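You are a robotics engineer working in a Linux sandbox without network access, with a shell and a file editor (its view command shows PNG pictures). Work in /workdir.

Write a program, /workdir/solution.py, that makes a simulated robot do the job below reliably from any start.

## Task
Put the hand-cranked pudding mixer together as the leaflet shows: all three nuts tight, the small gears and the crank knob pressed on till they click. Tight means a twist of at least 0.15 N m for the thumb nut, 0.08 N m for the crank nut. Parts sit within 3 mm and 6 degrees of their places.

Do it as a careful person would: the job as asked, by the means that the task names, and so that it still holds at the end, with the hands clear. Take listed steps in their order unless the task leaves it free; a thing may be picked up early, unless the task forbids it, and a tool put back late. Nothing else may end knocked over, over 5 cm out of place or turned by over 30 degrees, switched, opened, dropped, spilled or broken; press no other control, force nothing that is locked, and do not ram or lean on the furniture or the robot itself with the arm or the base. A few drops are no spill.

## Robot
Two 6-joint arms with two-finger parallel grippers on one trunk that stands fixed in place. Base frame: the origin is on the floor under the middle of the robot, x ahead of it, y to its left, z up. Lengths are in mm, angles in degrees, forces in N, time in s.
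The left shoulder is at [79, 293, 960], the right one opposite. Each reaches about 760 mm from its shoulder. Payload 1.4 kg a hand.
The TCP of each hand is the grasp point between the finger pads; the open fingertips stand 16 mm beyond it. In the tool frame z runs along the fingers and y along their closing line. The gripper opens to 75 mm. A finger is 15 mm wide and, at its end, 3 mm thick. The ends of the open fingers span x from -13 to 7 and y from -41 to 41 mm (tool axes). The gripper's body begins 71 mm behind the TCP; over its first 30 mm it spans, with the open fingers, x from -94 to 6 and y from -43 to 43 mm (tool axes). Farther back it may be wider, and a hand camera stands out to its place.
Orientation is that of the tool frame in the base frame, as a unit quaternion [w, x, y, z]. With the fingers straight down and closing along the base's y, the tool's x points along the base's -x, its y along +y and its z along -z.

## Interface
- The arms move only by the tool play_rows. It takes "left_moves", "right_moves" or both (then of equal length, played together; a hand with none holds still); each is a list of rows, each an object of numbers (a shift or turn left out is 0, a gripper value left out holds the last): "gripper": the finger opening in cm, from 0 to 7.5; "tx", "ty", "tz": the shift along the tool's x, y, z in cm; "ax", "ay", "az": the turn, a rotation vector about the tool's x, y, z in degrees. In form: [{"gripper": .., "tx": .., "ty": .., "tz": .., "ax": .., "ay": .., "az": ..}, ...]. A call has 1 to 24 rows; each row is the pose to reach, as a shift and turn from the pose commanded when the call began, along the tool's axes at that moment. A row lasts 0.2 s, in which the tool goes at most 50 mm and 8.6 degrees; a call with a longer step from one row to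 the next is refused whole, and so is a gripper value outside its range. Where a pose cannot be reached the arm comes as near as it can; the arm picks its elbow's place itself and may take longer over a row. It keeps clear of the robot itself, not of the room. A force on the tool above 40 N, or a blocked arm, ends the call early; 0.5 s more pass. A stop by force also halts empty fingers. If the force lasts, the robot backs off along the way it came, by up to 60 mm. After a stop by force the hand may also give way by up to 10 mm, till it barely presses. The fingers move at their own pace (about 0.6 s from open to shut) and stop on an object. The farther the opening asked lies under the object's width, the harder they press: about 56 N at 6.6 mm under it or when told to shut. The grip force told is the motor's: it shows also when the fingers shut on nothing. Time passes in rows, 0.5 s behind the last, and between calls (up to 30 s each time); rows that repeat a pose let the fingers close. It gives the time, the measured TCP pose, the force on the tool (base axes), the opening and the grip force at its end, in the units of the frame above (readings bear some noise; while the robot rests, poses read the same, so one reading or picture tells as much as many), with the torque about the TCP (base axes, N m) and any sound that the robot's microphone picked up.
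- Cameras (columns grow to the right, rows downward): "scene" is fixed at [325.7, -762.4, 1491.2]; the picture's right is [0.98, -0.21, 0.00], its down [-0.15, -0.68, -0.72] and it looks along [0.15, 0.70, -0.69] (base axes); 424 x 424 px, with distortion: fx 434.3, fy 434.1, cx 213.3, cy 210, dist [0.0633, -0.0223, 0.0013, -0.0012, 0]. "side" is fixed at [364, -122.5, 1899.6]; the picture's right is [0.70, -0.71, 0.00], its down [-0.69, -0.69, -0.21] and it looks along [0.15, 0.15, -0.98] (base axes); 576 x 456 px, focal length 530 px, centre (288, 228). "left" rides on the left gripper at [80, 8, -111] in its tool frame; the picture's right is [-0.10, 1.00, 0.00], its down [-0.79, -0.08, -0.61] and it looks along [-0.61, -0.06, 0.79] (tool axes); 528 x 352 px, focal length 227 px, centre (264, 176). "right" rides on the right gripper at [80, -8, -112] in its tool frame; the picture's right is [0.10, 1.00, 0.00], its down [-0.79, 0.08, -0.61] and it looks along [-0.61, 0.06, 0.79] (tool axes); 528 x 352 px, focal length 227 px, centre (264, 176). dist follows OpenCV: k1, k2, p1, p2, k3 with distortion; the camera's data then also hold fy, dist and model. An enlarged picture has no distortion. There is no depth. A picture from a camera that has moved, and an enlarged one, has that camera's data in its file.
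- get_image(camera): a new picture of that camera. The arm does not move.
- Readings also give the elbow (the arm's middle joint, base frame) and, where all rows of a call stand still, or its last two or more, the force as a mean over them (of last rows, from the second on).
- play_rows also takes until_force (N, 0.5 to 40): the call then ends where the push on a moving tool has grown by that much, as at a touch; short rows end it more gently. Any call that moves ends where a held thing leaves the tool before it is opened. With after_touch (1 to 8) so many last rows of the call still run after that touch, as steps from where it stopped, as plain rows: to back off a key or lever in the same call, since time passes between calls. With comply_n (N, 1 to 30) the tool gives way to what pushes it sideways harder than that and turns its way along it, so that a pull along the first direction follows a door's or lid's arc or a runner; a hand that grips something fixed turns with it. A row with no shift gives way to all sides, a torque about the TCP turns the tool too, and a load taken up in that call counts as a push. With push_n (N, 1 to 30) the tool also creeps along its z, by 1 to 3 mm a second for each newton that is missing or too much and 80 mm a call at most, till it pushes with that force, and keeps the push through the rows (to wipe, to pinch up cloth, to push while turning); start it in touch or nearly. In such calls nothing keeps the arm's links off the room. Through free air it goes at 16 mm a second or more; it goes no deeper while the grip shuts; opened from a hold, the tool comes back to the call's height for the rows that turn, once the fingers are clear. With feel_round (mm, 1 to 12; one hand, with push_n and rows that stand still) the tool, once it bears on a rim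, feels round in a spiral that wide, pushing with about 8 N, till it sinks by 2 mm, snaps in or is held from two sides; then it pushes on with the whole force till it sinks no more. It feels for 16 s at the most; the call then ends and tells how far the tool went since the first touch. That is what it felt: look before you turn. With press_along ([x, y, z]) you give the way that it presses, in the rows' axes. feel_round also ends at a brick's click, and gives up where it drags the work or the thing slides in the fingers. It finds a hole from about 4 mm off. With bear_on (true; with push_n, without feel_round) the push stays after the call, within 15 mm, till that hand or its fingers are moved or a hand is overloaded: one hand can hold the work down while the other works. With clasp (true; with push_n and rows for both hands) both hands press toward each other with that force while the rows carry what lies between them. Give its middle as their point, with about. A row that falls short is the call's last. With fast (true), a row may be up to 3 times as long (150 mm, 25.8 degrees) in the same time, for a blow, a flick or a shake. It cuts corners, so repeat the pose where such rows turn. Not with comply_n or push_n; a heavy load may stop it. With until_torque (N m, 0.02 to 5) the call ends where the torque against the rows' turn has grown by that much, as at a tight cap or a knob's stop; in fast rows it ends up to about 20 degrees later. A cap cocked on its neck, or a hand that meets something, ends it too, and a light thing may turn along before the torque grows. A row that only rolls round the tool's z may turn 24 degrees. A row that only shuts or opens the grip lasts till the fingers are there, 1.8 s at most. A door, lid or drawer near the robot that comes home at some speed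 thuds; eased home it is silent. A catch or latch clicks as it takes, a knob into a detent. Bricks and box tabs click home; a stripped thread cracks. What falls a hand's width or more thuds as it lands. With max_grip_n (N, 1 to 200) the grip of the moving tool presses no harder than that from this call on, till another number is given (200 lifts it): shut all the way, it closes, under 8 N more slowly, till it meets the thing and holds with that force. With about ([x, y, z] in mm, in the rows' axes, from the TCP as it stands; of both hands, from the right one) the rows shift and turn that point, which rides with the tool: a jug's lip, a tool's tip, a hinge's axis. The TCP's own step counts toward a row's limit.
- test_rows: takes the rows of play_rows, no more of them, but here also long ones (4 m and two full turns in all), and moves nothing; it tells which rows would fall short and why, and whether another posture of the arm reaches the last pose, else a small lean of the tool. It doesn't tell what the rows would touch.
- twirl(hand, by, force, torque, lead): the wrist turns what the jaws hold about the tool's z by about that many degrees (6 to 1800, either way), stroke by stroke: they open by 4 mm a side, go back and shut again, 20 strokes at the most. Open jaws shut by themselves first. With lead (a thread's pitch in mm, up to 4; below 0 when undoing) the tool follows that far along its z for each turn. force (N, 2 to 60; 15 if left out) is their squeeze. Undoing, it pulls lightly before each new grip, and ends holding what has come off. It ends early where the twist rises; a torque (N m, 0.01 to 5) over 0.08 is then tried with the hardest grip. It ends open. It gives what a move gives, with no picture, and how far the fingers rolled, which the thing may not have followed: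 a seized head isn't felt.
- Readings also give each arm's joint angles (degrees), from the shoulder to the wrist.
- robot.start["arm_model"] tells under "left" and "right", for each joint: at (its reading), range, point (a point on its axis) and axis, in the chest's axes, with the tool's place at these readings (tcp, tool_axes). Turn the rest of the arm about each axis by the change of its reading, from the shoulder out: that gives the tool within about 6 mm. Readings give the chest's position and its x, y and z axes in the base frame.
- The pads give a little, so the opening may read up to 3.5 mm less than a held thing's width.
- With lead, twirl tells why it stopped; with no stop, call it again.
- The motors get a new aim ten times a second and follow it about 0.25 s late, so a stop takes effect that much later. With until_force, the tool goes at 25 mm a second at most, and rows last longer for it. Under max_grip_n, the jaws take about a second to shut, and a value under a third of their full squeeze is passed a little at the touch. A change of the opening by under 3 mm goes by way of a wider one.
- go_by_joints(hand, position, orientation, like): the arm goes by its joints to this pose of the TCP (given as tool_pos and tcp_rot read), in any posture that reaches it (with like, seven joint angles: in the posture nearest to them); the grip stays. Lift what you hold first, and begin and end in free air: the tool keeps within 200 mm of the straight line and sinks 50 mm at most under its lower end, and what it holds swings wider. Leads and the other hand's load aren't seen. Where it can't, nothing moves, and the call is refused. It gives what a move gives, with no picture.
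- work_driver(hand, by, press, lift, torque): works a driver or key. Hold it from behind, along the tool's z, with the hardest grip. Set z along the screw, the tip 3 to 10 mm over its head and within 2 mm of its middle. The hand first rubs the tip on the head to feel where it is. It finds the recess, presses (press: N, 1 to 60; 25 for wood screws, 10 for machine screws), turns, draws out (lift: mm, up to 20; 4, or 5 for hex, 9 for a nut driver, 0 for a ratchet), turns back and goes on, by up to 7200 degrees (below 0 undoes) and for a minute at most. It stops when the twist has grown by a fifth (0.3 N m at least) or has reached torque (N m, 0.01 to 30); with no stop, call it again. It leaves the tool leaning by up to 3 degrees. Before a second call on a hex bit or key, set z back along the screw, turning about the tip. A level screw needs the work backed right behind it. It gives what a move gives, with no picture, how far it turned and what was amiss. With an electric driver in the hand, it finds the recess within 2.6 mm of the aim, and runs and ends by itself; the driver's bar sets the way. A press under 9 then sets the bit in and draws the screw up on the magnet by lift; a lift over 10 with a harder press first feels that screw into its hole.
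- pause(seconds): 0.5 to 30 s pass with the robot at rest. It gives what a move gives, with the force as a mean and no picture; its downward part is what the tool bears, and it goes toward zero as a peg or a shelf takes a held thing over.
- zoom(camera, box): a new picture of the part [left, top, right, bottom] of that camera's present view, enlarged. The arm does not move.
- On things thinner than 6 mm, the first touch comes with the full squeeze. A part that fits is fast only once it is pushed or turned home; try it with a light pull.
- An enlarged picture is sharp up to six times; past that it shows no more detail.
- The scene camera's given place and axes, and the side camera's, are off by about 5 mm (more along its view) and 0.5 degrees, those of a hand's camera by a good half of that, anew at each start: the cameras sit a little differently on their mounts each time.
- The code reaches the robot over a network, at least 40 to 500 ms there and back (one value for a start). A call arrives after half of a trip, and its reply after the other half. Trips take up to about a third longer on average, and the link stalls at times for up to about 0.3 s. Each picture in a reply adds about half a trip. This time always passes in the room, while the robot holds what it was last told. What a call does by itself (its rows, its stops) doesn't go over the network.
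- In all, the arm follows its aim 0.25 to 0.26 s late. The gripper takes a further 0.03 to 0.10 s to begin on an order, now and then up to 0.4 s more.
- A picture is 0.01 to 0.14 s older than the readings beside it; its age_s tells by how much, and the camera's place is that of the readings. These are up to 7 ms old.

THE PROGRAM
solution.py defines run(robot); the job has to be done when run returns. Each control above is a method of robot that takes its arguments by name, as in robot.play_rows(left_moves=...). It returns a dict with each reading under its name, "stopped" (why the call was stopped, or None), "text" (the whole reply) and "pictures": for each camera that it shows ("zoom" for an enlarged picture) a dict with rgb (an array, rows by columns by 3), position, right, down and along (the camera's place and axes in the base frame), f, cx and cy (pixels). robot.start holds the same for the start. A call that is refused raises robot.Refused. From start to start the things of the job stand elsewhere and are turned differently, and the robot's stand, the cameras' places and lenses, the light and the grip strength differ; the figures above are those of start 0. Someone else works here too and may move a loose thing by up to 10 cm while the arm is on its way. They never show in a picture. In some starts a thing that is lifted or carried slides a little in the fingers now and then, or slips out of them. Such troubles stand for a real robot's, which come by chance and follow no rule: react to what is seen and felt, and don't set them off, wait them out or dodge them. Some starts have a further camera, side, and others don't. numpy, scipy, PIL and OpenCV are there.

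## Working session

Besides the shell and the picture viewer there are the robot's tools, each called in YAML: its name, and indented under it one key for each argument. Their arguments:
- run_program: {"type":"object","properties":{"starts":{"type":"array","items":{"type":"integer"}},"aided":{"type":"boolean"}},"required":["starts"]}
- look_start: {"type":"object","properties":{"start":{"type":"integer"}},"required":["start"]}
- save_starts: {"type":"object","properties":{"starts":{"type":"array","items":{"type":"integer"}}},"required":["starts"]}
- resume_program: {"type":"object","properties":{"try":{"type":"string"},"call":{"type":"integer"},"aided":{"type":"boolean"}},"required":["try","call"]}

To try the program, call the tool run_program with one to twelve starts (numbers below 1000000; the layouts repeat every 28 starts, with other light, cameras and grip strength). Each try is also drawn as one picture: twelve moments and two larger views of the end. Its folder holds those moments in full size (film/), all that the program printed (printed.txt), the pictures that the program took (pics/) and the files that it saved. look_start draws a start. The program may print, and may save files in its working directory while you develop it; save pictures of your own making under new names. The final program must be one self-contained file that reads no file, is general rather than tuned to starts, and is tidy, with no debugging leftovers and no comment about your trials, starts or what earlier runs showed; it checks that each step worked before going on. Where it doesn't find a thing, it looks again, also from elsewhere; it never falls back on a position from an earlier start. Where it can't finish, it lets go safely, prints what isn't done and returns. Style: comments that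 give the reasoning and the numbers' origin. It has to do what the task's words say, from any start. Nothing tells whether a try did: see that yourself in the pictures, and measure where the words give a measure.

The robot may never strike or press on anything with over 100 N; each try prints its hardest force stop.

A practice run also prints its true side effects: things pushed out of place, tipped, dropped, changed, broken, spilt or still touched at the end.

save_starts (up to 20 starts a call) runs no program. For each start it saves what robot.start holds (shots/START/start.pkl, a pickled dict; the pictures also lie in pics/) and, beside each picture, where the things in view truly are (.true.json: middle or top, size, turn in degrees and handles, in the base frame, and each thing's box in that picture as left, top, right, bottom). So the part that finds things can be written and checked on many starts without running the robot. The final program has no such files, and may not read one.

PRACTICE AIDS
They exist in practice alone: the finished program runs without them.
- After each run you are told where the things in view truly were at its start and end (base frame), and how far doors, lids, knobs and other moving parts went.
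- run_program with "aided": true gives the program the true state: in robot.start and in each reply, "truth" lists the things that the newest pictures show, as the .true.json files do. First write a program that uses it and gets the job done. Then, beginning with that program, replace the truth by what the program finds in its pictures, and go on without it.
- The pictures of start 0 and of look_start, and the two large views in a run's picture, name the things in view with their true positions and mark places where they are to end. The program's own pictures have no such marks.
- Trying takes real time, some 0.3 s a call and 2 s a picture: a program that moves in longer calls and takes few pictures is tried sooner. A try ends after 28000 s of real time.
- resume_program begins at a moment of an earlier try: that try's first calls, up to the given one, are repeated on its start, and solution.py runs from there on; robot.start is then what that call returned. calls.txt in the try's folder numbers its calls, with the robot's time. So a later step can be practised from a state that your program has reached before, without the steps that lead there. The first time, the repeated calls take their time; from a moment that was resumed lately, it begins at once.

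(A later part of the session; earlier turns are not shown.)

```bash
cd /workdir; cat src/40_kin.py src/50_arm.py src/60_room.py
```

```text
# ======================================================================================
# The arm's geometry
# ======================================================================================

DOWN = np.diag([-1.0, 1.0, -1.0])


def facing(yaw, tilt=0.0):
    """Tool axes: fingers down, camera behind them as seen along `yaw`, tipped forward by `tilt`."""
    return rot([0, 0, yaw]) @ rot([0, -tilt, 0]) @ DOWN


class Linkage:
    """Kinematics of one arm. Joints: base yaw, three pitches, wrist yaw and roll, with the
    signs of the right arm; the lengths are those of robot.start["arm_model"]."""

    UPPER, FORE, BEND = 264.0, math.hypot(245, 60), math.degrees(math.atan2(60, 245))
    HUB, WRIST, HAND, ASIDE = 20.0, 74.0, 166.3, 44.0
    # The joints' ranges; the elbow is kept from quite straight, where it could not be steered.
    LOW, HIGH = np.array([-148, -88, 19, -88, 2, -118.0]), np.array([148, 118, 175, 88, 178, 118.0])
    # The kg of each link that each joint bears: guesses, since the calibration scales the sag.
    BORNE = np.triu(np.tile([1.4, 1.0, 0.45, 0.4, 0.7], (6, 1)), -1)

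    def __init__(self, base):
        self.base = np.array(base, float)

    def chain(self, q):
        """The tool's pose, and a point on each joint's axis with that axis."""
        out, side = heading(q[0]), heading(q[0] + 90)

        def pitched(angle):
            return math.sin(math.radians(angle)) * out + math.cos(math.radians(angle)) * UP

        shoulder = self.base + self.HUB * out
        elbow = shoulder + self.UPPER * pitched(q[1])
        wrist = elbow + self.FORE * pitched(q[1] + q[2] - self.BEND)
        neck, across = pitched(q[1:4].sum()), pitched(q[1:4].sum() + 90)
        z = math.sin(math.radians(q[4])) * neck - math.cos(math.radians(q[4])) * side
        x = math.cos(math.radians(q[5])) * across + math.sin(math.radians(q[5])) * np.cross(z, across)
        knuckle = wrist + self.WRIST * neck
        T = pose(knuckle + self.HAND * z + self.ASIDE * x, np.c_[x, np.cross(z, x), z])
        return T, np.array([self.base, shoulder, elbow, wrist, knuckle, knuckle]), \
            np.array([UP, side, side, side, -across, z])

    def spare(self, q):
        """How far the joint that is nearest to a stop is from it."""
        return float(min((q - self.LOW).min(), (self.HIGH - q).min()))

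    def joints(self, T, nearest=False):
        """Joint angles for a tool pose; beyond the stretched arm None, or the nearest."""
        x, z = T[:3, 0], T[:3, 2]
        knuckle = T[:3, 3] - self.HAND * z - self.ASIDE * x - self.base
        yaw = math.degrees(math.atan2(knuckle[1], knuckle[0]))
        out, side = heading(yaw), heading(yaw + 90)
        neck = unit(z - (z @ side) * side)
        pitch = math.degrees(math.atan2(neck @ out, neck[2])) % 360
        across = np.cross(side, neck)
        wrist = knuckle - self.WRIST * neck - self.HUB * out
        cosine = (wrist @ wrist - self.UPPER ** 2 - self.FORE ** 2) / (2 * self.UPPER * self.FORE)
        if abs(cosine) > 1 and not nearest:
            return None
        cosine = np.clip(cosine, -1, 1)
        bend = math.acos(cosine)
        shoulder = math.degrees(math.atan2(wrist @ out, wrist[2])
                                - math.atan2(self.FORE * math.sin(bend), self.UPPER + self.FORE * cosine))
        elbow = math.degrees(bend) + self.BEND
        return np.array([yaw, shoulder, elbow, pitch - shoulder - elbow,
                         math.degrees(math.acos(np.clip(-z @ side, -1, 1))),
                         math.degrees(math.atan2(x @ np.cross(z, across), x @ across))])

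    def weight(self, q):
        """Gravity's torque on each joint in N m."""
        T, points, axes = self.chain(q)
        places = [(points[1] + points[2]) / 2, (points[2] + points[3]) / 2, points[4],
                  points[5] + 35 * axes[5], apply(T, [-self.ASIDE, 0, -95])]
        moments = self.BORNE @ places - self.BORNE.sum(1)[:, None] * points
        return 0.00981 * (moments[:, 0] * axes[:, 1] - moments[:, 1] * axes[:, 0])


# ======================================================================================
# An arm: where it truly is by its readings, its moves and its camera
# ======================================================================================

class Trouble(Exception):
    """A step did not go as it should."""


def between(A, B, pace):
    """Even steps from pose A to pose B, each of at most `pace` mm and 7.4 degrees: the 24 rows of
    a call then stay under half a turn."""
    step = gap(B, A)
    count = max(1, math.ceil(max(norm(step[:3]) / pace, norm(step[3:]) / 7.4)))
    return [nudged(A, step * (k + 1) / count) for k in range(count)]


class Arm:
    """Poses are true ones in the table's frame, unless they are called `read` or `aim`."""

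    # What lies between readings and truth: shift (mm) and tilt of the arm's base, the joints'
    # offsets, their sag per N m of gravity, a turn of the tool (degrees). The first row is the
    # usual value on this type of arm, the second how much it varies.
    USUAL = np.array([0, 0, 0, 0, -0.8, 0, 0, 0, 0, 0, 0, 0, 0, 0.03, 0.02, 0.3, 0.85, 0, 0, 0, 0.0])
    VARIES = np.array([12, 6, 5, 0.3, 0.35, 0.01, 0.7, 0.7, 1, 3, 2.5, 3.5, 0.01, 0.02, 0.08, 0.12, 0.3, 0.01,
                       0.15, 0.1, 0.01])
    PLAY = np.array([0.11, 0.05, 0.04, 0.04, 0.06, 0.06])       # slack in the joints, degrees

    def __init__(self, robot, name):
        self.robot, self.name = robot, name
        model, chest = robot.start["arm_model"][name], np.round(robot.start["chest position"])
        self.linkage = Linkage(chest + [*model["point"][0][:2], model["point"][1][2]])
        self.side = 1 if name == "left" else -1
        self.errors = self.USUAL.copy()
        self.take(robot.start)
        self.aim, self.lag, self.tries, self.adrift = self.read, np.zeros(6), 0, False
        self.told_mounts = [inv(self.read) @ camera_pose(robot.start["pictures"][name])]
        self.mount = self.told_mount = self.told_mounts[0]      # the camera in the tool's frame
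        self.camera = View(robot.start["pictures"][name])
        self.held = self.hold = self.grip = None        # the thing in the fingers, its pose there, the Grip
        self.clicked = False

    def take(self, reply):
        w, x, y, z = reply[self.name + "_tcp_rot"]
        self.read = pose(reply[self.name + "_tool_pos"], Rotation.from_quat([x, y, z, w]).as_matrix())
        self.opening = reply[self.name + "_grip_width"]
        self.force = np.array(reply[self.name + "_contact_force"], float)
        self.reply = reply

    def call(self, control, **arguments):
        try:
            self.take(getattr(self.robot, control)(**arguments))
        except self.robot.Refused as refusal:
            raise Trouble(f"the robot refused a move: {refusal}") from None
        self.clicked |= bool(re.search(r"heard.*(snap|click)", self.reply["text"]))
        return self.reply

    # ---- readings and truth ----

    def base_error(self):
        return nudged(pose(self.linkage.base), self.errors[:6]) @ pose(-self.linkage.base)

    def model(self, q, point=None):
        """The true pose at the joint readings q. Given a point that rides with the tool, also
        how it shifts and turns with each of the errors."""
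        weight = self.linkage.weight(q)
        T, points, axes = self.linkage.chain(q + self.errors[6:12] + self.errors[12:18] * weight)
        B = self.base_error()
        T = B @ T @ pose(R=rot(self.errors[18:]))
        if point is None:
            return T
        points = np.r_[[B[:3] @ [*self.linkage.base, 1]] * 3, apply(B, points), [T[:3, 3]] * 3]
        axes = np.r_[np.eye(3), axes @ B[:3, :3].T, T[:3, :3].T]
        turns = np.c_[np.radians(np.cross(axes, point - points)), axes].T
        return T, np.c_[np.eye(6)[:, :3], turns[:, :9], turns[:, 3:9] * weight, turns[:, 9:]]

    def truly(self, read):
        return self.model(self.linkage.joints(read, nearest=True))

    @property
    def T(self):
        return self.truly(self.read)

    def joints_for(self, T, spare=2.0):
        """The joint readings at which the tool is truly at T; None if it can't get there."""
        q = self.linkage.joints(inv(self.base_error()) @ T @ pose(R=rot(-self.errors[18:])), spare < 0)
        if q is None:
            return None
        read = q - self.errors[6:12] - self.errors[12:18] * self.linkage.weight(q)
        return read if min(self.linkage.spare(q), self.linkage.spare(read)) > spare else None

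    def reading_for(self, T):
        q = self.joints_for(T, spare=0.0)
        if q is None:
            raise Trouble(f"the {self.name} arm can't reach {T[:3, 3].round()}")
        return self.linkage.chain(q)[0]

    # ---- moves ----

    def play(self, aims, opening=None, after=0, **options):
        """Play poses (as read) as rows, with that opening `after` so many of them. Returns why the
        robot stopped early, if it did."""
        for first in range(0, len(aims), 24):
            rows = []
            for aim in aims[first:first + 24]:
                step = inv(self.aim) @ aim
                numbers = np.r_[step[:3, 3] / 10, rot_vector(step)].round(4).tolist()
                rows.append(dict(zip(("tx", "ty", "tz", "ax", "ay", "az"), numbers)))
                if opening is not None and first + len(rows) > after:
                    rows[-1]["gripper"] = float(opening) / 10
            reply = self.call("play_rows", **{self.name + "_moves": rows}, **options)
            stopped = reply["stopped"]
            if "as far as the arm can" in reply["text"] or norm(gap(aim, self.read)[:3]) > 45:
                stopped = stopped or "a row fell short"
            # After a stop, or when the robot has steered by itself, only the reading tells the aim.
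            self.aim = aim
            if stopped or "push_n" in options:
                self.aim, self.lag, self.tries, self.adrift = self.read, np.zeros(6), 0, True
            if stopped:
                return stopped
        return None

    def settle(self):
        """In free air the tool rests on its aim, which a load at the last stop may have hidden."""
        if self.adrift:
            self.aim, self.lag, self.tries, self.adrift = self.read, np.zeros(6), 0, False

    def line(self, aim, pace=30.0):
        """Rows from the present aim straight to another, `pace` mm or 7.4 degrees at a time."""
        return between(self.aim, aim, pace)

    def follow(self, legs, opening=None, paces=(25, 44, 25)):
        """Go along lists of joint readings, waiting a row after each so as not to cut the corner.
        The fingers move only once the first leg has taken them clear."""
        self.settle()
        aims, self.lag, self.tries, ends = [self.aim], np.zeros(6), 0, []
        for leg, pace in zip(legs, paces):
            poses = [self.linkage.chain(q)[0] for q in leg]
            if len(between(poses[0], poses[-1], 1.0)) > 1 or leg is legs[-1]:
                for T, after in zip(poses, poses[1:] + [None]):
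                    if after is None or len(between(aims[-1], after, pace)) > 1:
                        aims += between(aims[-1], T, pace)
                aims.append(aims[-1])
            ends.append(len(aims) - 1)
        stopped = self.play(aims[1:], opening, ends[0])
        if stopped:
            raise Trouble(f"the {self.name} arm was stopped on its way: {stopped}")

    def aim_for(self, T):
        return nudged(self.reading_for(T), -self.lag)

    def move(self, T, pace=30.0, opening=None, **options):
        return self.play(self.line(self.aim_for(T), pace), opening, **options)

    def approach(self, T, times=1, away=np.zeros(3)):
        """Come down on pose T from just above and aside.

        Friction and play leave the tool a few millimetres off its aim, but always by the same
        `lag`, give or take half a millimetre, when it comes the same way. So each try improves
        the mean of that lag, and the move may go on straight down without a swerve."""
        self.settle()
        aside = unit(np.cross(UP, T[:3, 3] - self.linkage.base))
        aside = away + (aside if aside @ away >= 0 else -aside)
        for _ in range(times):
            aim = self.aim_for(T)
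            via = shifted(aim, 5 * UP + 2.5 * aside)
            stopped = self.play(self.line(via, 12) + [via, shifted(aim, 2.5 * UP), aim])
            if stopped:
                raise Trouble(f"the {self.name} arm was stopped: {stopped}")
            self.tries += 1
            self.lag = self.lag + (gap(self.read, aim) - self.lag) / min(self.tries, 4)

    def rest(self, seconds=0.5):
        self.call("pause", seconds=seconds)

    # ---- the camera ----

    def cover(self):
        """What rides with the camera and hides its view."""
        back = inv(self.mount)
        hand = [(finger_shape(self.opening, edges=False), back)]
        return hand + ([(self.held.shape, back @ self.hold)] if self.held else [])

    def close_up(self, points, margin):
        """A view enlarged round the points, with `margin` mm to spare."""
        self.camera.T = self.T @ self.mount
        return self.picture(self.camera.frame(points, margin))

    def overview(self):
        """The two upper quarters of the picture, which the fingers leave free, at twice the size."""
        width, height = (self.camera.size // 2).tolist()
        return [self.picture([left, 0, left + width, height]) for left in (0, width)]

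    def picture(self, box=None):
        if box is None:
            picture = self.robot.get_image(camera=self.name)["pictures"][self.name]
        else:
            picture = self.robot.zoom(camera=self.name, box=box)["pictures"]["zoom"]
        # The arm creeps after a move, and the picture's own data tell where to.
        self.told_camera = camera_pose(picture)
        self.read = self.told_camera @ inv(self.told_mount)
        return View(picture, self.T @ self.mount, self.cover())

    def compare_mount(self):
        """Straight after a picture at rest: learn where the readings put the camera on the tool."""
        self.rest()
        self.told_mounts.append(inv(self.read) @ self.told_camera)
        steps = [gap(T, self.told_mounts[0]) for T in self.told_mounts]
        self.told_mount = nudged(self.told_mounts[0], np.median(steps, 0))

    def find_mount(self, views):
        """The camera sits some millimetres off its told place; the open fingers show by how much."""
        views = [view.moved(self.told_mount) for view in views]
        fingers, spread = finger_shape(self.opening), [3, 3, 3.5, 0.25, 0.25, 0.25]
        fits = [fit(views, fingers, pose([x, y, 0]), spread, reach=3, anchor=np.eye(4))
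                for x in (-4, 0, 4) for y in (-4, 0, 4)]
        best = max(fits, key=lambda found: found.score)
        self.mount = inv(best.T) @ self.told_mount
        return best.score


def calibrate(arms, sightings, T):
    """Fit the arms' errors, and the pose T of one upright thing, to sightings of that thing.

    A sighting is (arm, joint readings, the thing's pose in the camera's frame, its covariance
    there). Returns the thing's pose and how many standard deviations each sighting is off."""
    size = len(Arm.USUAL)
    weights = np.ones(len(sightings))
    for _ in range(6):
        H = np.diag(np.r_[np.tile(Arm.VARIES ** -2, len(arms)), 1e-4, 1e-4, 1e-4])
        b = H @ np.r_[np.concatenate([Arm.USUAL - arm.errors for arm in arms]), 0, 0, 0]
        misfits = []
        for (arm, q, seen, covariance), weight in zip(sightings, weights):
            tool, rates = arm.model(q, T[:3, 3])
            camera = tool @ arm.mount
            turn, slack = np.kron(np.eye(2), camera[:3, :3]), rates[:, 6:12] * Arm.PLAY
            info = np.linalg.inv(turn @ covariance @ turn.T + slack @ slack.T)
            J = np.zeros((6, len(b)))
            J[:, arms.index(arm) * size:][:, :size] = rates
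            J[:, -3:] = -np.eye(6)[:, [0, 1, 5]]
            miss = gap(T, camera @ seen)
            H += weight * J.T @ info @ J
            b += weight * J.T @ info @ miss
            misfits.append(math.sqrt(miss @ info @ miss / 6))
        step = np.linalg.solve(H, b)
        for k, arm in enumerate(arms):
            arm.errors = arm.errors + step[k * size:][:size]
        T = nudged(T, np.r_[step[-3:-1], 0, 0, 0, step[-1]])
        if norm(step) < 3:      # once it has closed in, let outliers count less
            weights = 1 / (1 + (np.array(misfits) / 2.5) ** 2)
    return T, misfits


# ======================================================================================
# Keeping clear: a height map of the table, and ways and viewpoints over it
# ======================================================================================

MARGIN = 14     # a moving hand keeps this far from things: it sags and cuts corners by up to 10 mm


class Relief:
    """Heights of the things on the table, over a `level` that holds wherever nothing is known."""

    CELL, CORNER, CELLS = 2.0, np.array([0, -1000]), np.array([500, 1000])

    def __init__(self, things=(), level=TABLE):
        self.heights = {0: np.full(self.CELLS, level, np.float32)}
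        solids = [apply(thing.T, corners) for thing in things for corners in thing.shape.hulls]
        for corners in sorted(solids, key=lambda corners: corners[:, 2].max()):
            outline = cv2.convexHull(self.cells(corners)[:, ::-1].astype(np.int32))
            cv2.fillConvexPoly(self.heights[0], outline, max(level, float(corners[:, 2].max())))

    def cells(self, points):
        return np.clip(np.round((points[..., :2] - self.CORNER) / self.CELL), 0, self.CELLS - 1).astype(int)

    def under(self, points, beside=0):
        """The greatest height within `beside` mm of each point."""
        if beside not in self.heights:
            width = 2 * round(beside / self.CELL) + 1
            disc = cv2.getStructuringElement(cv2.MORPH_ELLIPSE, (width, width))
            self.heights[beside] = cv2.dilate(self.heights[0], disc)
        cells = self.cells(points)
        return self.heights[beside][cells[..., 0], cells[..., 1]]

    def room(self, points, beside):
        """The least height of the points over what lies within `beside` mm of them."""
        return float((points[..., 2] - self.under(points, beside)).min())


def in_own_way(arm, points):
    """Whether a hand there comes too near the robot's stand, its trunk or the arm's own foot.

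    The numbers bound the poses that test_rows turns down."""
    x, y, z = points.T
    foot = np.hypot(x - arm.linkage.base[0], y - arm.linkage.base[1]) < 95
    return bool((((z < 875) & (x < 205)) | foot | ((y * arm.side < 150) & (x < 130))).any())


def body_of(arm, opening=None):
    """Points on the hand and what it holds, in the tool's frame."""
    points = hand_points(round(arm.opening if opening is None else opening), arm.side)
    return np.r_[points, apply(arm.hold, arm.held.kind.points)] if arm.held else points


def swing(a, b):
    """Joint readings from a to b, all joints moving evenly."""
    return list(np.linspace(a, b, math.ceil(np.abs(b - a).max() / 1.2) + 2))


def climb(arm, T, body, relief):
    """Joint readings along a way up from pose T, and the heights there. Straight up is always
    clear; where the arm's reach ends, the hand draws in or leans as far as there is room."""
    inward = unit((arm.linkage.base - T[:3, 3]) * [1, 1, 0])
    steps = [np.r_[rise * UP + way * shift * inward, way * lean * np.cross(UP, inward)]
             for rise, shift, lean in ((5, 2, 0), (5, 0, 1), (3, 4, 0), (3, 0, 2), (1, 5, 0), (1, 0, 2)) for way in (1, -1)]
    path, heights = [arm.joints_for(T, spare=-90)], [T[2, 3]]
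    while heights[-1] < TABLE + 400 and len(path) < 120:
        options = []
        for cost, step in enumerate([np.r_[6 * UP, 0, 0, 0]] + steps):
            if options and min(options)[0] <= cost:
                break
            q, points = arm.joints_for(nudged(T, step), spare=0.0), apply(nudged(T, step), body)
            if q is not None and (not cost or relief.room(points, 6) > 4 and not in_own_way(arm, points)):
                options.append((cost + 3 * max(6 - arm.linkage.spare(q), 0), cost, q, step))
        if not options:
            break
        _, _, q, step = min(options)
        T = nudged(T, step)
        path.append(q)
        heights.append(T[2, 3])
    return path, heights


def way_to(arm, T, relief, least, opening=None):
    """Three legs of joint readings that lead to pose T: up, across and down. The hand crosses as low
    as the margin allows, but above the height `least`."""
    arm.reading_for(T)
    body = body_of(arm, max(arm.opening, opening or 0))
    ends = [climb(arm, end, body, relief) for end in (arm.T, T)]

    def is_clear(path):
        # On a short way the arm has no time to stray.
        margin = MARGIN if np.abs(path[0] - path[-1]).max() > 3 else 4
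        for k, q in enumerate(path[::3] + path[-1:]):
            points = apply(arm.model(q), body)
            if relief.room(points, margin) < margin or points[:, 2].min() < least or k and in_own_way(arm, points):
                return False
        return True

    # Where the even swing is not clear, a stop halfway helps: with the elbow opened, or anywhere.
    detours = [np.zeros(6), np.array([0, 12, -25, 8, 0, 0]), *np.random.default_rng(0).normal(0, 16, (60, 6))]
    for detour in detours:
        for height in [0] + [max(arm.T[2, 3], T[2, 3]) + more for more in (0, 20, 45, 80, 120, 180, 250)]:
            up, down = (path[:np.searchsorted(heights, height) + 1] for path, heights in ends)
            halfway = (up[-1] + down[-1]) / 2 + detour
            across = swing(up[-1], halfway) + swing(halfway, down[-1])
            if arm.linkage.spare(halfway) > 0 and is_clear([up[-1], down[-1]]) and is_clear(across):
                return up, across, down[::-1]
    raise Trouble(f"the {arm.name} arm has no clear way to {T[:3, 3].round()}")


def viewpoints(arm, point, distances, relief, furthest):
    """Clear poses, as (pose, joints, turn, tilt), whose camera sees the point past the fingertips.

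    No part of the hand goes beyond x = `furthest`, behind which the leaflet stands."""
    out = point - arm.linkage.base
    body, found = body_of(arm), []
    for distance in distances:
        # The fingers hide the lower half of the picture; this ray is the middle of the upper half.
        seen = arm.mount[:3, 3] + distance * np.array([-0.34, 0, 0.94])
        for turn in (0, -25, 25, -50, 50, -75, 75, -100, 100):
            for tilt in (0, -15, 15, 30, 45):
                R = facing(math.degrees(math.atan2(out[1], out[0])) + turn, tilt)
                T = pose(point - R @ seen, R)
                q = arm.joints_for(T, spare=6.0)
                # Nearer than 220 mm to the trunk, or far across it, the other arm would be in the way.
                if q is not None and T[0, 3] > 220 and -75 < q[0] * arm.side < 80:
                    points = apply(T, body)
                    if relief.room(points, MARGIN) > MARGIN and points[:, 0].max() < furthest and not in_own_way(arm, points):
                        found.append((T, q, turn, tilt))
    return found
```

```bash
cd /workdir; cat src/65_plan.py src/68_detect.py
```

```text
# ======================================================================================
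# Planning: which hand takes a part how, so that it can also put it where it belongs
# ======================================================================================

class Grip:
    """A way to hold a part. hold: its pose in the tool's frame; gape: the opening next to it."""

    def __init__(self, kind, handle, turn, tilt, spare=14.0):
        point, self.width, _ = kind.handles[handle]
        self.kind, self.handle, self.tilt, self.gape = kind, handle, tilt, min(self.width + spare, 75.0)
        self.cost = abs(tilt) / 12 + 2.5 * (handle > 0) + 2 * (spare < 14)
        # A fingertip is a wedge whose end spans x = -4 to 6 at z = 15 to 16. The handle's upright
        # line leaves by that end, and one of these corners is the lowest point.
        R = facing(turn, tilt)
        tip = np.array([1 + 2.5 * math.sin(math.radians(tilt)), 0, 15])
        drop = -((np.array([[5.8, 0, 16], [-3, 0, 16]]) - tip) @ R[2]).min()
        self.hold = inv(pose(point + drop * UP - R @ tip, R))
        # How high over its grip the hand waits: clear of a low part, and round a tall one's tip.
        self.rise = min(kind.height - point[2] + 14, 30.0)

    def holds(self, opening):
        """Whether the fingers have shut on the handle; their pads give by up to 3.5 mm."""
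        return self.width - 4.5 < opening < self.width + 2


@functools.lru_cache(None)
def grips_of(kind, makeshift):
    """The grips in which the hand is clear of the part itself. Beyond 56 degrees of tilt the
    camera hangs lower than any part."""
    tilts = (0, 10, 20, 30, 38, 45, 50, 53, 56)
    if makeshift:
        grips = [Grip(kind, handle, turn + more, tilt, 7.0) for handle, (_, _, turns) in enumerate(kind.handles)
                 for turn in turns for more in ((0, 7.5) if turns is ANY else (0,)) for tilt in (-24, -12) + tilts]
    else:
        grips = [Grip(kind, 0, turn, tilt) for turn in kind.handles[0][2] for tilt in tilts]
    thing = Thing(kind, upright([500, 0, TABLE]))
    relief = Relief([thing], 0)
    return [grip for grip in grips
            if relief.room(apply(thing.T @ inv(grip.hold), hand_points(round(grip.width + 16), 1)), 0) > 1]


def hover_over(arm, T, rise):
    """Where the hand waits and looks before it goes to pose T round a part: `rise` mm higher,
    and drawn back along the fingers if it must be."""
    for back in (0.0, 0.5, 1.0):
        way = (1 - back) * UP - back * T[:3, 2]
        hover = shifted(T, rise * way / way[2])
        if arm.joints_for(shifted(hover, 6 * UP)) is not None:
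            return hover
    return None


def strain(arm, T, opening, relief):
    """How awkward a pose of the hand is: 0 if not at all, None if it is out of the question."""
    q = arm.joints_for(T, spare=2.5)
    if q is None or not -80 < q[0] * arm.side < 85:
        return None
    hand = hand_points(round(opening), arm.side)
    points, tips = apply(T, hand), hand[:, 2] > -25
    if relief.room(points[tips], 0) < 1 or relief.room(points[~tips], 6) < 3 or in_own_way(arm, points):
        return None
    cramped = sum(relief.room(points[tips], beside) < 1 or relief.room(points[~tips], 2 * beside + 4) < 7
                  for beside in (2, 4, 8))
    return 1.2 * cramped + max(0, 12 - arm.linkage.spare(q)) / 4 + abs(q[5]) / 200


def is_trapped(arm, T, grip, relief):
    """Whether the hand at pose T can't rise straight up far enough to be clear of the things round it."""
    points = apply(T, np.r_[hand_points(round(grip.width), arm.side), apply(grip.hold, grip.kind.rim)])
    return arm.joints_for(shifted(T, max(MARGIN - relief.room(points, 30), 0) * UP)) is None


def hidden_share(arm, T, grip, relief):
    """The share of the part that other things hide from the camera of a hand at pose T."""
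    rim, handle = grip.kind.rim, np.array(grip.kind.handles[grip.handle][0])
    points = apply(T @ grip.hold, np.r_[rim, (rim + handle * [1, 1, 0]) / 2] + (handle[2] + 3) * UP)
    sights = points + (apply(T, arm.mount[:3, 3]) - points) * np.linspace(0.1, 0.9, 33)[:, None, None]
    return float((sights[..., 2] < relief.under(sights)).any(0).mean())


class Move:
    """An arm takes a part in a grip and brings it to the pose `goal`."""

    def __init__(self, cost, arm, grip, goal=None):
        self.cost, self.arm, self.grip, self.goal = cost, arm, grip, goal


def takings(arms, kind, T, relief, makeshift=False):
    """The ways to take a part that stands at T, best first; the relief is that of all else."""
    found = []
    for arm in arms:
        for grip in grips_of(kind, makeshift):
            tool = T @ inv(grip.hold)
            cost = strain(arm, tool, grip.gape, relief)
            if cost is not None:
                hover = hover_over(arm, tool, grip.rise)
                if hover is not None and strain(arm, hover, grip.gape, relief) is not None:
                    cost += 5 * is_trapped(arm, tool, grip, relief) + 6 * hidden_share(arm, tool, grip, relief)
                    found.append(Move(cost + grip.cost, arm, grip))
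    return sorted(found, key=lambda move: move.cost)


def bringing(takes, goals, rise, relief):
    """The best of those ways that also brings the part down on one of the goals from `rise` mm above."""
    best, tried = None, set()
    for take in takes:
        if best and best.cost <= take.cost:
            break
        if take.grip.kind.spins is ANY:       # then all headings of the hand come to the same
            if (take.arm, take.grip.tilt) in tried:
                continue
            tried.add((take.arm, take.grip.tilt))
        for goal in goals:
            tool = goal @ inv(take.grip.hold)
            cost = strain(take.arm, tool, take.grip.gape, relief)
            if cost is not None and take.arm.joints_for(shifted(tool, rise * UP)) is not None:
                cost += take.cost + 8 * hidden_share(take.arm, tool, take.grip, relief)
                if not best or cost < best.cost:
                    best = Move(cost, take.arm, take.grip, goal)
    return best


def spun(seats, spins):
    return [seat @ upright([0, 0, 0], spin) for seat in seats for spin in spins]


def reach_of(arms, point):
    """The arm that is nearest to a point, and its distance as seen from above."""
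    return min(((norm((point - arm.linkage.base)[:2]), arm) for arm in arms), key=lambda pair: pair[0])[::-1]


def rim_grips():
    """Poses of the tool, in the bowl's frame, with a finger on either side of its wall.

    The wall leans out by 12 degrees, and its middle is at radius 90 where the fingertips come."""
    return [upright([0, 0, 0], round_by) @ pose([90, 0, 73], rot([0, 11.9, 0]) @ facing(flip, tilt)) @ pose([-1, 0, -15])
            for round_by in range(0, 360, 15) if 40 < round_by % 180 < 140 for flip in (90, -90) for tilt in (0, 15)]


def slide_poses(A, B):
    step = gap(B, A)
    count = math.ceil(max(norm(step[:3]) / 15, abs(step[5]) / 7, 1))
    return [nudged(A, step * k / count) for k in range(count + 1)]


def footprint(T):
    """Outline of the room that the mixer needs at pose T, for a hand to get at what stands next to it."""
    points = np.concatenate([ring(118)] + [ring(48, at=(way * STUD, 0)) for way in (-1, 1)])
    return apply(T, at_height(points, 0))[:, :2]


def swept_by(poses, things):
    """Those of the things that the bowl would touch, or come to stand too near to, on its slide.
    Low things only meet its foot, and not if it moves away from them."""
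    middles = np.array([T[:2, 3] for T in poses])
    ears = np.array([apply(T, [way * STUD, 0, 0])[:2] for T in poses for way in (-1, 1)])
    found = []
    for thing in things:
        points = apply(thing.T, thing.kind.rim)[:, None, :2]
        from_middle, from_ears = (np.linalg.norm(points - these, axis=2).min(0) for these in (middles, ears))
        near = from_middle[1:].min() < min(97 if thing.kind.handles else 88, from_middle[0])
        if thing.kind.handles:
            near |= from_middle[-1] < 112 or from_ears[-2:].min() < 42
            near |= thing.kind.height > 60 and (from_middle.min() < 108 or from_ears.min() < 38)
        if near:
            found.append(thing)
    return found


# ======================================================================================
# Where in some views a kind of thing may stand
# ======================================================================================

@functools.lru_cache(None)
def usual_outline(kind, azimuth, slant):
    """The edges, about the kind's middle, that show from a camera's usual distance in that direction.

    Their weights are dealt into columns by the way they run in the picture: a mere line then
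    agrees with one column only."""
    R = rot([0, 0, azimuth]) @ rot([0, slant, 0])
    eye = kind.middle + 330 * R @ UP
    points, tangents, weights = kind.shape.edges(eye)
    shown = np.flatnonzero(~kind.shape.hides(eye, points))
    ways = np.round(np.arctan2(tangents @ R[:, 1], tangents @ R[:, 0]) / (math.pi / 4)) % 4
    columns = [shown[ways[shown] == way] for way in range(4)]
    columns = [some for some in columns if weights[some].sum() > 0.05 * weights[shown].sum()]
    rows = [some[np.linspace(0, len(some) - 1, 64 // len(columns)).astype(int)] for some in columns]
    dealt = np.kron(np.eye(len(rows)), np.ones((len(rows[0]), 1)))
    rows = np.concatenate(rows)
    return points[rows] - kind.middle, tangents[rows], dealt * weights[rows, None]


def standing_out(view, middles, kind):
    """How much (0 to 1) a squat part there would differ in colour from all round it, the same way."""
    scales = view.f / view.local(middles)[:, 2]
    image = np.log(view.blurred(2.5) + 12)
    pixels, rays = view.pixels(middles)[:, None], scales[:, None, None] * ring(1, 12)
    inner = sample(image, pixels + 0.55 * kind.extent * rays)
    outer = sample(image, pixels + (math.hypot(kind.extent, kind.height / 2) + 5) * rays)
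    steps = inner - outer
    steps -= 0.6 * steps.mean(2, keepdims=True)     # shadows alter the brightness, and hardly the hue
    alike = np.sort((steps * unit(steps.mean(1, keepdims=True))).sum(2), 1)[:, 2].clip(0)
    return alike / (alike + 0.25)


def guesses(views, kind, area, floors, known, count):
    """The upright poses within the area (x0, x1, y0, y1) whose outlines agree best with what the
    known (shape, pose) things leave unexplained in the views."""
    step = float(np.clip(kind.extent / 8, 2.5, 10))
    turns = math.ceil(math.radians(kind.period) * kind.extent / step / 1.5) if kind.period > 60 else 1
    yaws = np.arange(turns) * kind.period / turns
    xs, ys = np.arange(area[0], area[1], step), np.arange(area[2], area[3], step)
    places = np.stack(np.meshgrid(xs, ys, [0.0], indexing="ij"), -1).reshape(-1, 3)
    places[:, 2] = floors.under(places)
    total, weight = np.zeros((turns, len(xs), len(ys)), np.float32), np.zeros(len(places))
    for view in views:
        view, middles = view.without(known), places + kind.height / 2 * UP
        sights = view.eye - middles
        slants = np.degrees(np.arccos(unit(sights)[:, 2]))
        shown, near = np.zeros(len(places)), np.flatnonzero(slants < 62)
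        for aside in at_height(ring(0.6 * kind.extent, 5), 0):
            u, v = view.pixels(middles[near] + aside).T
            inside = (u >= 0) & (u < view.size[0]) & (v >= 0) & (v < view.size[1])
            shown[near[inside]] += view.free[v[inside].astype(int), u[inside].astype(int)] / 5
        shown = shown > (0.5 if kind.extent < 60 else 0.3)
        # Places that are seen from nearly the same direction share one outline.
        azimuths = np.degrees(np.arctan2(sights[:, 1], sights[:, 0]))
        groups = np.round(np.c_[azimuths / 20, slants / 12]).astype(int)
        scores = np.zeros((turns, len(places)), np.float32)
        for azimuth, slant in np.unique(groups[shown], axis=0):
            members = np.flatnonzero(shown & (groups == (azimuth, slant)).all(1))
            for k, yaw in enumerate(yaws):
                poses = np.tile(upright([0, 0, 0], yaw), (len(members), 1, 1))
                poses[:, :3, 3] = places[members]
                edges = usual_outline(kind, round(azimuth - yaw / 20) % 18 * 20, int(slant) * 12)
                shares = view.agreement(edges, poses, 0.6 * step)
                scores[k, members] = np.exp(np.log(np.maximum(shares, 0.02)).mean(1))
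        if kind.period <= 60 and shown.any():
            scores[0, shown] += 0.5 * standing_out(view, middles[shown], kind)
        # The views disagree by some millimetres, so each may have its best place a little aside.
        width = 2 * round(3.5 / step) + 1
        total += maximum_filter(scores.reshape(total.shape), (1, width, width))
        weight += maximum_filter(shown.reshape(total.shape[1:]), width).ravel()
    total = total.reshape(turns, -1)
    poses = np.tile(np.eye(4), (len(places), 1, 1))
    poses[:, :3, 3], poses[:, :3, :3] = places, np.array([rot([0, 0, yaw]) for yaw in yaws])[total.argmax(0)]
    best = peaks(poses, total.max(0) / (weight + 0.7), count, max(12.0, 0.15 * kind.extent))
    return [T @ pose(-kind.middle) for T, _ in best]


def overlap(a, b):
    """Whether two things can't both be there. Anything may stand on a tray."""
    if (a.kind is TRAY) != (b.kind is TRAY) or norm((a.T - b.T)[:2, 3]) > 400:
        return False
    outlines = [apply(thing.T, thing.kind.rim)[:, :2].astype(np.float32) for thing in (a, b)]
    outlines = [cv2.convexHull(outline) for outline in outlines]
    return cv2.intersectConvexConvex(*outlines)[0] > 0.25 * min(map(cv2.contourArea, outlines))
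```

```bash
cd /workdir; cat src/70_sight.py
```

```text
# ======================================================================================
# Finding the things
# ======================================================================================

class Lookout:
    """Knows where the things are, by looking at them."""

    def __init__(self, robot):
        self.robot = robot
        self.arms = [Arm(robot, "left"), Arm(robot, "right")]
        self.things, self.bowl = [], None
        self.mounted = []       # the parts that are on the bowl, and go where it goes
        self.middle = None      # where the bowl first stood
        self.furthest = 700.0   # the leaflet stands behind this x
        self.last_seen = None   # where the part that went missing was
        self.must_search = True
        self.busy = None        # the arm that is not parked

    def relief(self, but=(), level=TABLE):
        return Relief([thing for thing in self.things if thing not in but], level)

    def unknown_level(self):
        """What has not been found may stand anywhere, and on a tray: this is how high it reaches."""
        return TABLE + max([kind.height + 8 for kind in self.missing() if kind.handles], default=0)

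    def loose(self):
        return [thing for thing in self.things if thing.kind.handles and thing not in self.mounted]

    def go(self, arm, T, opening=None):
        for other in self.arms:
            if other is not arm:
                self.park(other)
        self.busy = arm
        # Loose things may have been moved unseen, so on a long way an empty hand clears them all.
        tallest = max([thing.kind.height + 10 for thing in self.loose()], default=0)
        far = norm((T - arm.T)[:2, 3]) > 50
        least = max(TABLE + tallest * (far and not arm.held), self.unknown_level() + 12)
        arm.follow(way_to(arm, T, self.relief([arm.held]), least, opening), opening)

    def park(self, arm):
        """Out to the side and high up, clear of the other arm and of the cameras' view."""
        T = pose(arm.linkage.base + [150, 190 * arm.side, 30], facing(50 * arm.side))
        if norm(arm.T[:3, 3] - T[:3, 3]) > 60:
            arm.follow(way_to(arm, T, self.relief([arm.held]), self.unknown_level() + 12))

    def bowl_guesses(self, views):
        """Likely places of the bowl: green patches with its round outline."""
        poses = poses_at(np.arange(250, 850, 6), np.arange(-600, 600, 6), [TABLE], [0])
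        scores = np.zeros(len(poses))
        for view in views:
            points, tangents, weights = view.outline(self.bowl.shape, upright([550, 0, TABLE]))
            wall = np.abs(np.hypot(points[:, 0], points[:, 1]) - 84) < 12
            red, green, blue = view.blurred(1.5).transpose(2, 0, 1) + 10
            mint = ((green > 1.08 * red) & (green > blue)).astype(np.float32)
            mint = cv2.GaussianBlur(mint, (0, 0), 40 * view.scale([550, 0, TABLE]))
            share = sample(mint, view.pixels(poses[:, :3, 3] + 55 * UP))
            outline = view.agreement((points[wall], tangents[wall], weights[wall]), poses, 4, 80)
            scores = np.maximum(scores, (outline + 0.5 * share) * view.shows(poses[:, :3, 3] + 55 * UP))
        return [T for T, _ in peaks(poses, scores, 3, 80)]

    def sight_bowl(self, view, yaw_known):
        """Fit the bowl in a view whose direction may be 9 degrees off."""
        shape, fits = self.bowl.shape, []
        yaws = [0] if yaw_known else range(0, 180, 10)
        swings = np.array([view.T @ pose(R=rot([x, y, 0])) @ inv(view.T)
                           for x in np.arange(-9, 9.1, 0.6) for y in np.arange(-9, 9.1, 0.6)])
        for yaw in yaws:
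            T = self.bowl.T @ upright([0, 0, 0], yaw)
            scores = view.agreement(view.outline(shape, T), swings @ T, 2.5)
            fits += [(score, T) for T, score in peaks(swings @ T, scores, 2, 4)]
        fits = [fit([view], shape, T, [20, 20, 20, 4, 4, 6], reach=reach)
                for _, T in sorted(fits, key=lambda pair: -pair[0])[:4] for reach in (4, 9)]
        best = max(fits, key=lambda found: found.score)
        # The rim's two edges are 3.7 mm apart, and a fit can take one for the other.
        tries = [fit([view], shape, shifted(best.T, 3 * way * axis), [20, 20, 20, 4, 4, 6], reach=2)
                 for axis in view.T[:3, :3].T for way in (-1, 1)]
        return max(tries + [best], key=lambda found: found.score)

    def learn_arms(self):
        """Find the bowl, and learn the arms' errors by seeing it from postures that differ a lot."""
        for arm in self.arms:
            self.park(arm)
        fixed = [View(self.robot.get_image(camera=name)["pictures"][name])
                 for name in ("scene", "side") if name in self.robot.start["pictures"]]
        self.bowl = Thing(BOWL, upright([550, 0, TABLE]))
        guesses, sightings = self.bowl_guesses(fixed), []
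        self.bowl.T = guesses.pop(0)
        for arm in sorted(self.arms, key=lambda arm: norm(arm.linkage.base - self.bowl.T[:3, 3])):
            used, pictures, seen = [], [], 0
            while seen < 6:
                if len(used) > 14:
                    raise Trouble(f"the {arm.name} hand's camera does not find the bowl")
                middle = self.bowl.T[:3, 3] + 50 * UP
                options = viewpoints(arm, middle, (300, 380), self.relief(level=self.unknown_level()), middle[0] + 100)
                if used:
                    T, q, _, _ = max(options, key=lambda o: min(norm((o[1] - q) * [2, 1, 1, 1, 1, 0.5]) for q in used))
                else:
                    T, q, _, _ = min(options, key=lambda o: abs(o[2]) + abs(o[3] - 15))
                used.append(q)
                self.go(arm, T, 75)
                view = arm.picture()
                pictures.append(view)
                found = self.sight_bowl(view, bool(sightings))
                if found.score > 0.45:
                    close = arm.close_up(apply(found.T, self.bowl.shape.corners), 6)
                    arm.compare_mount()
                    found = fit([close], self.bowl.shape, close.T @ inv(view.T) @ found.T, [10, 10, 10, 3, 3, 3])
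                    view = close
                debug("cal", arm.name, q.round(), round(found.score, 2), found.T[:3, 3].round(1))
                if found.score < 0.55:
                    if not sightings and guesses:
                        self.bowl.T, used = guesses.pop(0), []
                    continue
                if not sightings:
                    self.bowl.T = upright([*found.T[:2, 3], TABLE], yaw_of(found.T))
                turn = np.kron(np.eye(2), view.T[:3, :3])
                # Neighbouring edge samples err alike, so a fit is less sure than its sum says.
                covariance = 9 * np.linalg.inv(turn.T @ found.info @ turn + 0.01 * np.eye(6))
                q = arm.linkage.joints(view.told @ inv(arm.told_mount), nearest=True)
                sightings.append((arm, q, inv(view.T) @ found.T, covariance))
                seen += 1
                if seen in (1, 6):
                    score = arm.find_mount(pictures)
                    debug("mount", round(score, 2), gap(arm.mount, arm.told_mount).round(2))
                self.bowl.T, misfits = calibrate(self.arms, sightings, self.bowl.T)
            debug(arm.errors.round(2), np.round(misfits, 1), self.bowl.T[:3, 3].round(1))
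        self.things.append(self.bowl)
        self.middle = self.bowl.T[:3, 3]
        self.furthest = self.middle[0] + 100

    # ---- the table ----

    def missing(self):
        return [kind for kind in (BOWL, TRAY, TUBE) + PARTS
                if sum(thing.kind is kind for thing in self.things) < kind.count]

    def lose(self, thing):
        """The thing is not where it was thought to be."""
        self.things = [other for other in self.things if other is not thing]
        self.mounted = [other for other in self.mounted if other is not thing]
        self.last_seen, self.must_search = apply(thing.T, thing.kind.middle), True

    def look_from_above(self, point, turn=0.0, distances=(300, 360, 430), arm=None):
        """Bring a hand's camera over a point, turned about so from the arm. Returns the arm, if it can."""
        arm = arm or reach_of(self.arms, point)[0]
        options = viewpoints(arm, point, distances, self.relief([arm.held], self.unknown_level()), self.furthest)
        if not options:
            return None
        self.go(arm, min(options, key=lambda option: abs(option[2] - turn) + 3 * abs(option[3])
                         + norm((option[0] @ arm.mount)[:3, 3] - point))[0])
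        return arm

    def confirm(self, views, kind, T):
        """Fit a guessed thing in each of the views that show it. Its score is halfway between their
        mean and their best, since something that is not yet known may hide it in some."""
        outline = apply(T, kind.rim + kind.height / 2 * UP)
        middle, small = outline.mean(0), kind.extent < 60
        views = [view for view in views if unit(view.eye - middle)[2] > 0.45
                 and view.shows(outline, self.blockers(view, middle)).mean() > (0.6 if small else 0.3)]
        fits = [self.search(view, Thing(kind, T), max(7.0, kind.extent / 10), 45 if kind.period <= 90 else 12)
                for view in views]
        best, scores = max(fits + [Fit(T)], key=lambda found: found.score), [found.score for found in fits]
        if not small:       # one view may show no more of it than a straight edge
            best = fit(views, kind.shape, best.T, [8, 8, 1, 0.3, 0.3, 3], reach=4)
        return Fit(upright([*best.T[:2, 3], T[2, 3]], yaw_of(best.T)), (max(scores + [0]) + sum(scores) / (len(scores) + 0.2)) / 2)

    def recognise(self, views, area, sure):
        """Add the missing things that the views show. The large ones go first: they give the
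        height at which the small ones stand, and their edges are then no longer taken for others."""
        for kinds in ((TRAY,), (LID, COVER, BRIDGE), PARTS + (TUBE,)):
            floors = Relief([thing for thing in self.things if thing.kind is TRAY])
            known = [(thing.shape, thing.T) for thing in self.things]
            # A tray is nearly square, so each guess of one is also tried the other way round.
            found = [(self.confirm(views, kind, T), kind) for kind in self.missing() if kind in kinds
                     for T in spun(guesses(views, kind, area, floors, known, 24), (0, 90)[:1 + (kind is TRAY)])]
            for best, kind in sorted(found, key=lambda pair: -pair[0].score):
                thing = Thing(kind, best.T)
                if best.score > 0.35 and not any(overlap(thing, other) for other in self.things):
                    debug("  seen", kind.name, round(best.score, 2), best.T[:3, 3].round(), round(yaw_of(best.T)), "" if kind in self.missing() else "SPARE")
                if best.score > sure and kind in self.missing() and not any(overlap(thing, other) for other in self.things):
                    self.things.append(thing)

    def find_missing(self):
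        """Look round where a part was last seen, then all over the table, then again from other sides."""
        # The table reaches about 600 mm to either side of where the bowl first stood, and 330 mm to the front.
        table = [self.middle + [x, y, 0] for k, y in enumerate((320, 120, -60, -240, -440))
                 for x in (-210, -100, 10, 120)[::1 if k % 2 else -1]]
        area = self.middle[[0, 0, 1, 1]] + [-330, 260, -620, 560]
        rounds = [([point + [0, aside, 0] for point in table], turn, area, sure)
                  for aside, turn, sure in ((0, 0, 0.5), (90, 50, 0.47), (-70, -50, 0.42))]
        if self.last_seen is not None:
            x, y, _ = self.last_seen
            near = [np.array([x + 75 * k, y, TABLE]) for k in (-1, 0, 1)]
            rounds[:0] = [(near, turn, [x - 170, x + 170, y - 170, y + 170], 0.55) for turn in (0, 50)]
        views = []
        for points, turn, area, sure in rounds:
            if not any(kind.handles for kind in self.missing()):
                break
            for point in points:
                arm = self.look_from_above(point, turn)
                views += arm.overview() if arm else []
            self.recognise(views, area, sure)
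        self.last_seen, self.must_search = None, False

    # ---- close looks ----

    def blockers(self, view, point, but=()):
        """The (shape, pose) of the things that may stand between the camera and a point."""
        found, sight = [], (point - view.eye)[:2]
        for thing in self.things:
            if thing not in but and not any(thing is arm.held for arm in self.arms):
                offset = (thing.T[:3, 3] - view.eye)[:2]
                nearest = sight * np.clip(offset @ sight / (sight @ sight), 0, 1)
                if norm(offset - nearest) < np.abs(thing.shape.corners[:, :2]).max() + 70:
                    found.append((thing.shape, thing.T))
        return found

    def search(self, view, thing, radius, swing=12.0):
        """The best fit of a standing thing within `radius` mm and `swing` degrees of its pose."""
        x, y, z = thing.T[:3, 3]
        blockers = self.blockers(view, thing.T[:3, 3], [thing])
        extent = np.abs(thing.shape.corners[:, :2]).max()
        swing, step = min(swing, thing.kind.period / 2), max(1.0, radius / 12)
        steps = np.arange(-radius, radius + 0.1, step)
        yaws = np.linspace(-swing, swing, 2 * math.ceil(math.radians(swing) * extent / step / 1.5) + 1)
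        poses = poses_at(x + steps, y + steps, [z], yaw_of(thing.T) + yaws)
        level = upright([x, y, z], yaw_of(thing.T))
        scores = view.agreement(view.outline(thing.shape, level, blockers), poses, 0.7 * step)
        spread = [4, 4, 1.2, 0.4, 0.4, 6 if thing.kind.period else 0.01]
        fits = [fit([view], thing.shape, T, spread, blockers, reach=1.5 * step) for T, _ in peaks(poses, scores, 2, 3)]
        return max(fits + [Fit(thing.T)], key=lambda found: found.score)

    def look_at(self, arm, thing, radius=7.0):
        """A close look at a standing thing from where the hand is."""
        view = arm.close_up(apply(thing.T, thing.shape.corners), radius + 2)
        found = self.search(view, thing, radius)
        debug("look", thing.kind.name, round(found.score, 2), gap(found.T, thing.T))
        if found.score > 0.45:
            thing.T = found.T
        return found.score > 0.45

    def mixer(self):
        """The bowl with what is on it, as one shape. The beaters are loose, and are left out."""
        back = inv(self.bowl.T)
        return Group([(thing.shape, back @ thing.T) for thing in [self.bowl] + self.mounted if thing.kind is not BEATER])

    def shift_mixer(self, T):
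        for thing in self.mounted:
            thing.T = T @ inv(self.bowl.T) @ thing.T
        self.bowl.T = T

    def sight_mixer(self, views, reach=4.0):
        T, members = self.bowl.T, [self.bowl] + self.mounted
        blockers = self.blockers(views[0], T[:3, 3], members)
        # The bare bowl shows its turn by the ears alone; while they are hidden, the last value stands.
        ears = apply(T, [[x, y, 89] for x in (-124, 124) for y in (-17, 17)])
        shows_turn = views[0].shows(ears, blockers).any() or any(thing.kind is BRIDGE for thing in members)
        found = fit(views, self.mixer(), T, [5, 5, 2, 0.5, 0.5, 3 if shows_turn else 0.01], blockers, reach,
                    anchor=upright([*T[:2, 3], TABLE], yaw_of(T)))
        debug("mixer", round(found.score, 2), gap(found.T, self.bowl.T), found.T[2, 3].round(1), shows_turn)
        good = found.score > 0.38 and abs(found.T[2, 3] - TABLE) < 8 and lean_of(found.T) < 3
        if good:
            self.shift_mixer(found.T)
        return good

    def find_mixer(self):
        """Look at the mixer from above, and search for it if it has moved. Returns the arm that looks."""
        for turn, distance in ((0, 230), (0, 330), (50, 380), (-50, 380)):
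            arm = self.look_from_above(self.bowl.T[:3, 3] + 80 * UP, turn, (distance, distance + 60),
                                       self.busy if self.busy.held else None)
            if arm:
                view, before = arm.picture(), self.bowl.T
                if self.sight_mixer([view], 6):
                    return arm
                # The ears look the same either way round; the nearer way keeps the seats' names.
                self.shift_mixer(self.search(view, self.bowl, 120, 90).T)
                self.shift_mixer(self.search(view, self.bowl, 12, 15).T)
                if self.sight_mixer([view], 6):
                    return arm
                self.shift_mixer(before)
        raise Trouble("the bowl is not to be found")

    def sight_held(self, arm, view):
        """Measure how the part lies in the fingers. It can only slide and turn in the plane between them."""
        tool, shape = view.T @ inv(arm.mount), arm.held.shape
        blockers = [(other, inv(tool) @ T) for other, T in self.blockers(view, tool[:3, 3])]
        blockers.append((finger_shape(arm.opening + 1.6, edges=False), np.eye(4)))
        view, spread = view.moved(arm.mount), [1, 1, 1, 2, 2, 2]
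        best = fit([view], shape, arm.hold, spread, blockers)
        pads, poses = pose([0, 0, 10]), []
        for turn in np.arange(-32, 33, 4):
            turned = pads @ pose(R=rot([0, turn, 0])) @ inv(pads) @ arm.hold
            poses.append(poses_at(np.arange(-12, 13, 2), [0], np.arange(-10, 21, 2), [0]) @ turned)
        poses = np.concatenate(poses)
        scores = view.agreement(view.outline(shape, arm.hold, blockers), poses, 1.2)
        for T, _ in peaks(poses, scores, 3, 3):
            slid = fit([view], shape, T, [3, 1, 3, 2, 4, 4], blockers, 3)
            slid = fit([view], shape, slid.T, spread, blockers)
            # A fit can gain by hiding the edges that speak against it, so it must also show as many.
            if slid.score > max(best.score + 0.08, 0.45) and slid.score * slid.seen > best.score * best.seen:
                best = slid
        debug("held", round(best.score, 2), gap(best.T, arm.hold), arm.opening)
        if best.score > 0.4:
            arm.hold = best.T
        return best.score > 0.25
```

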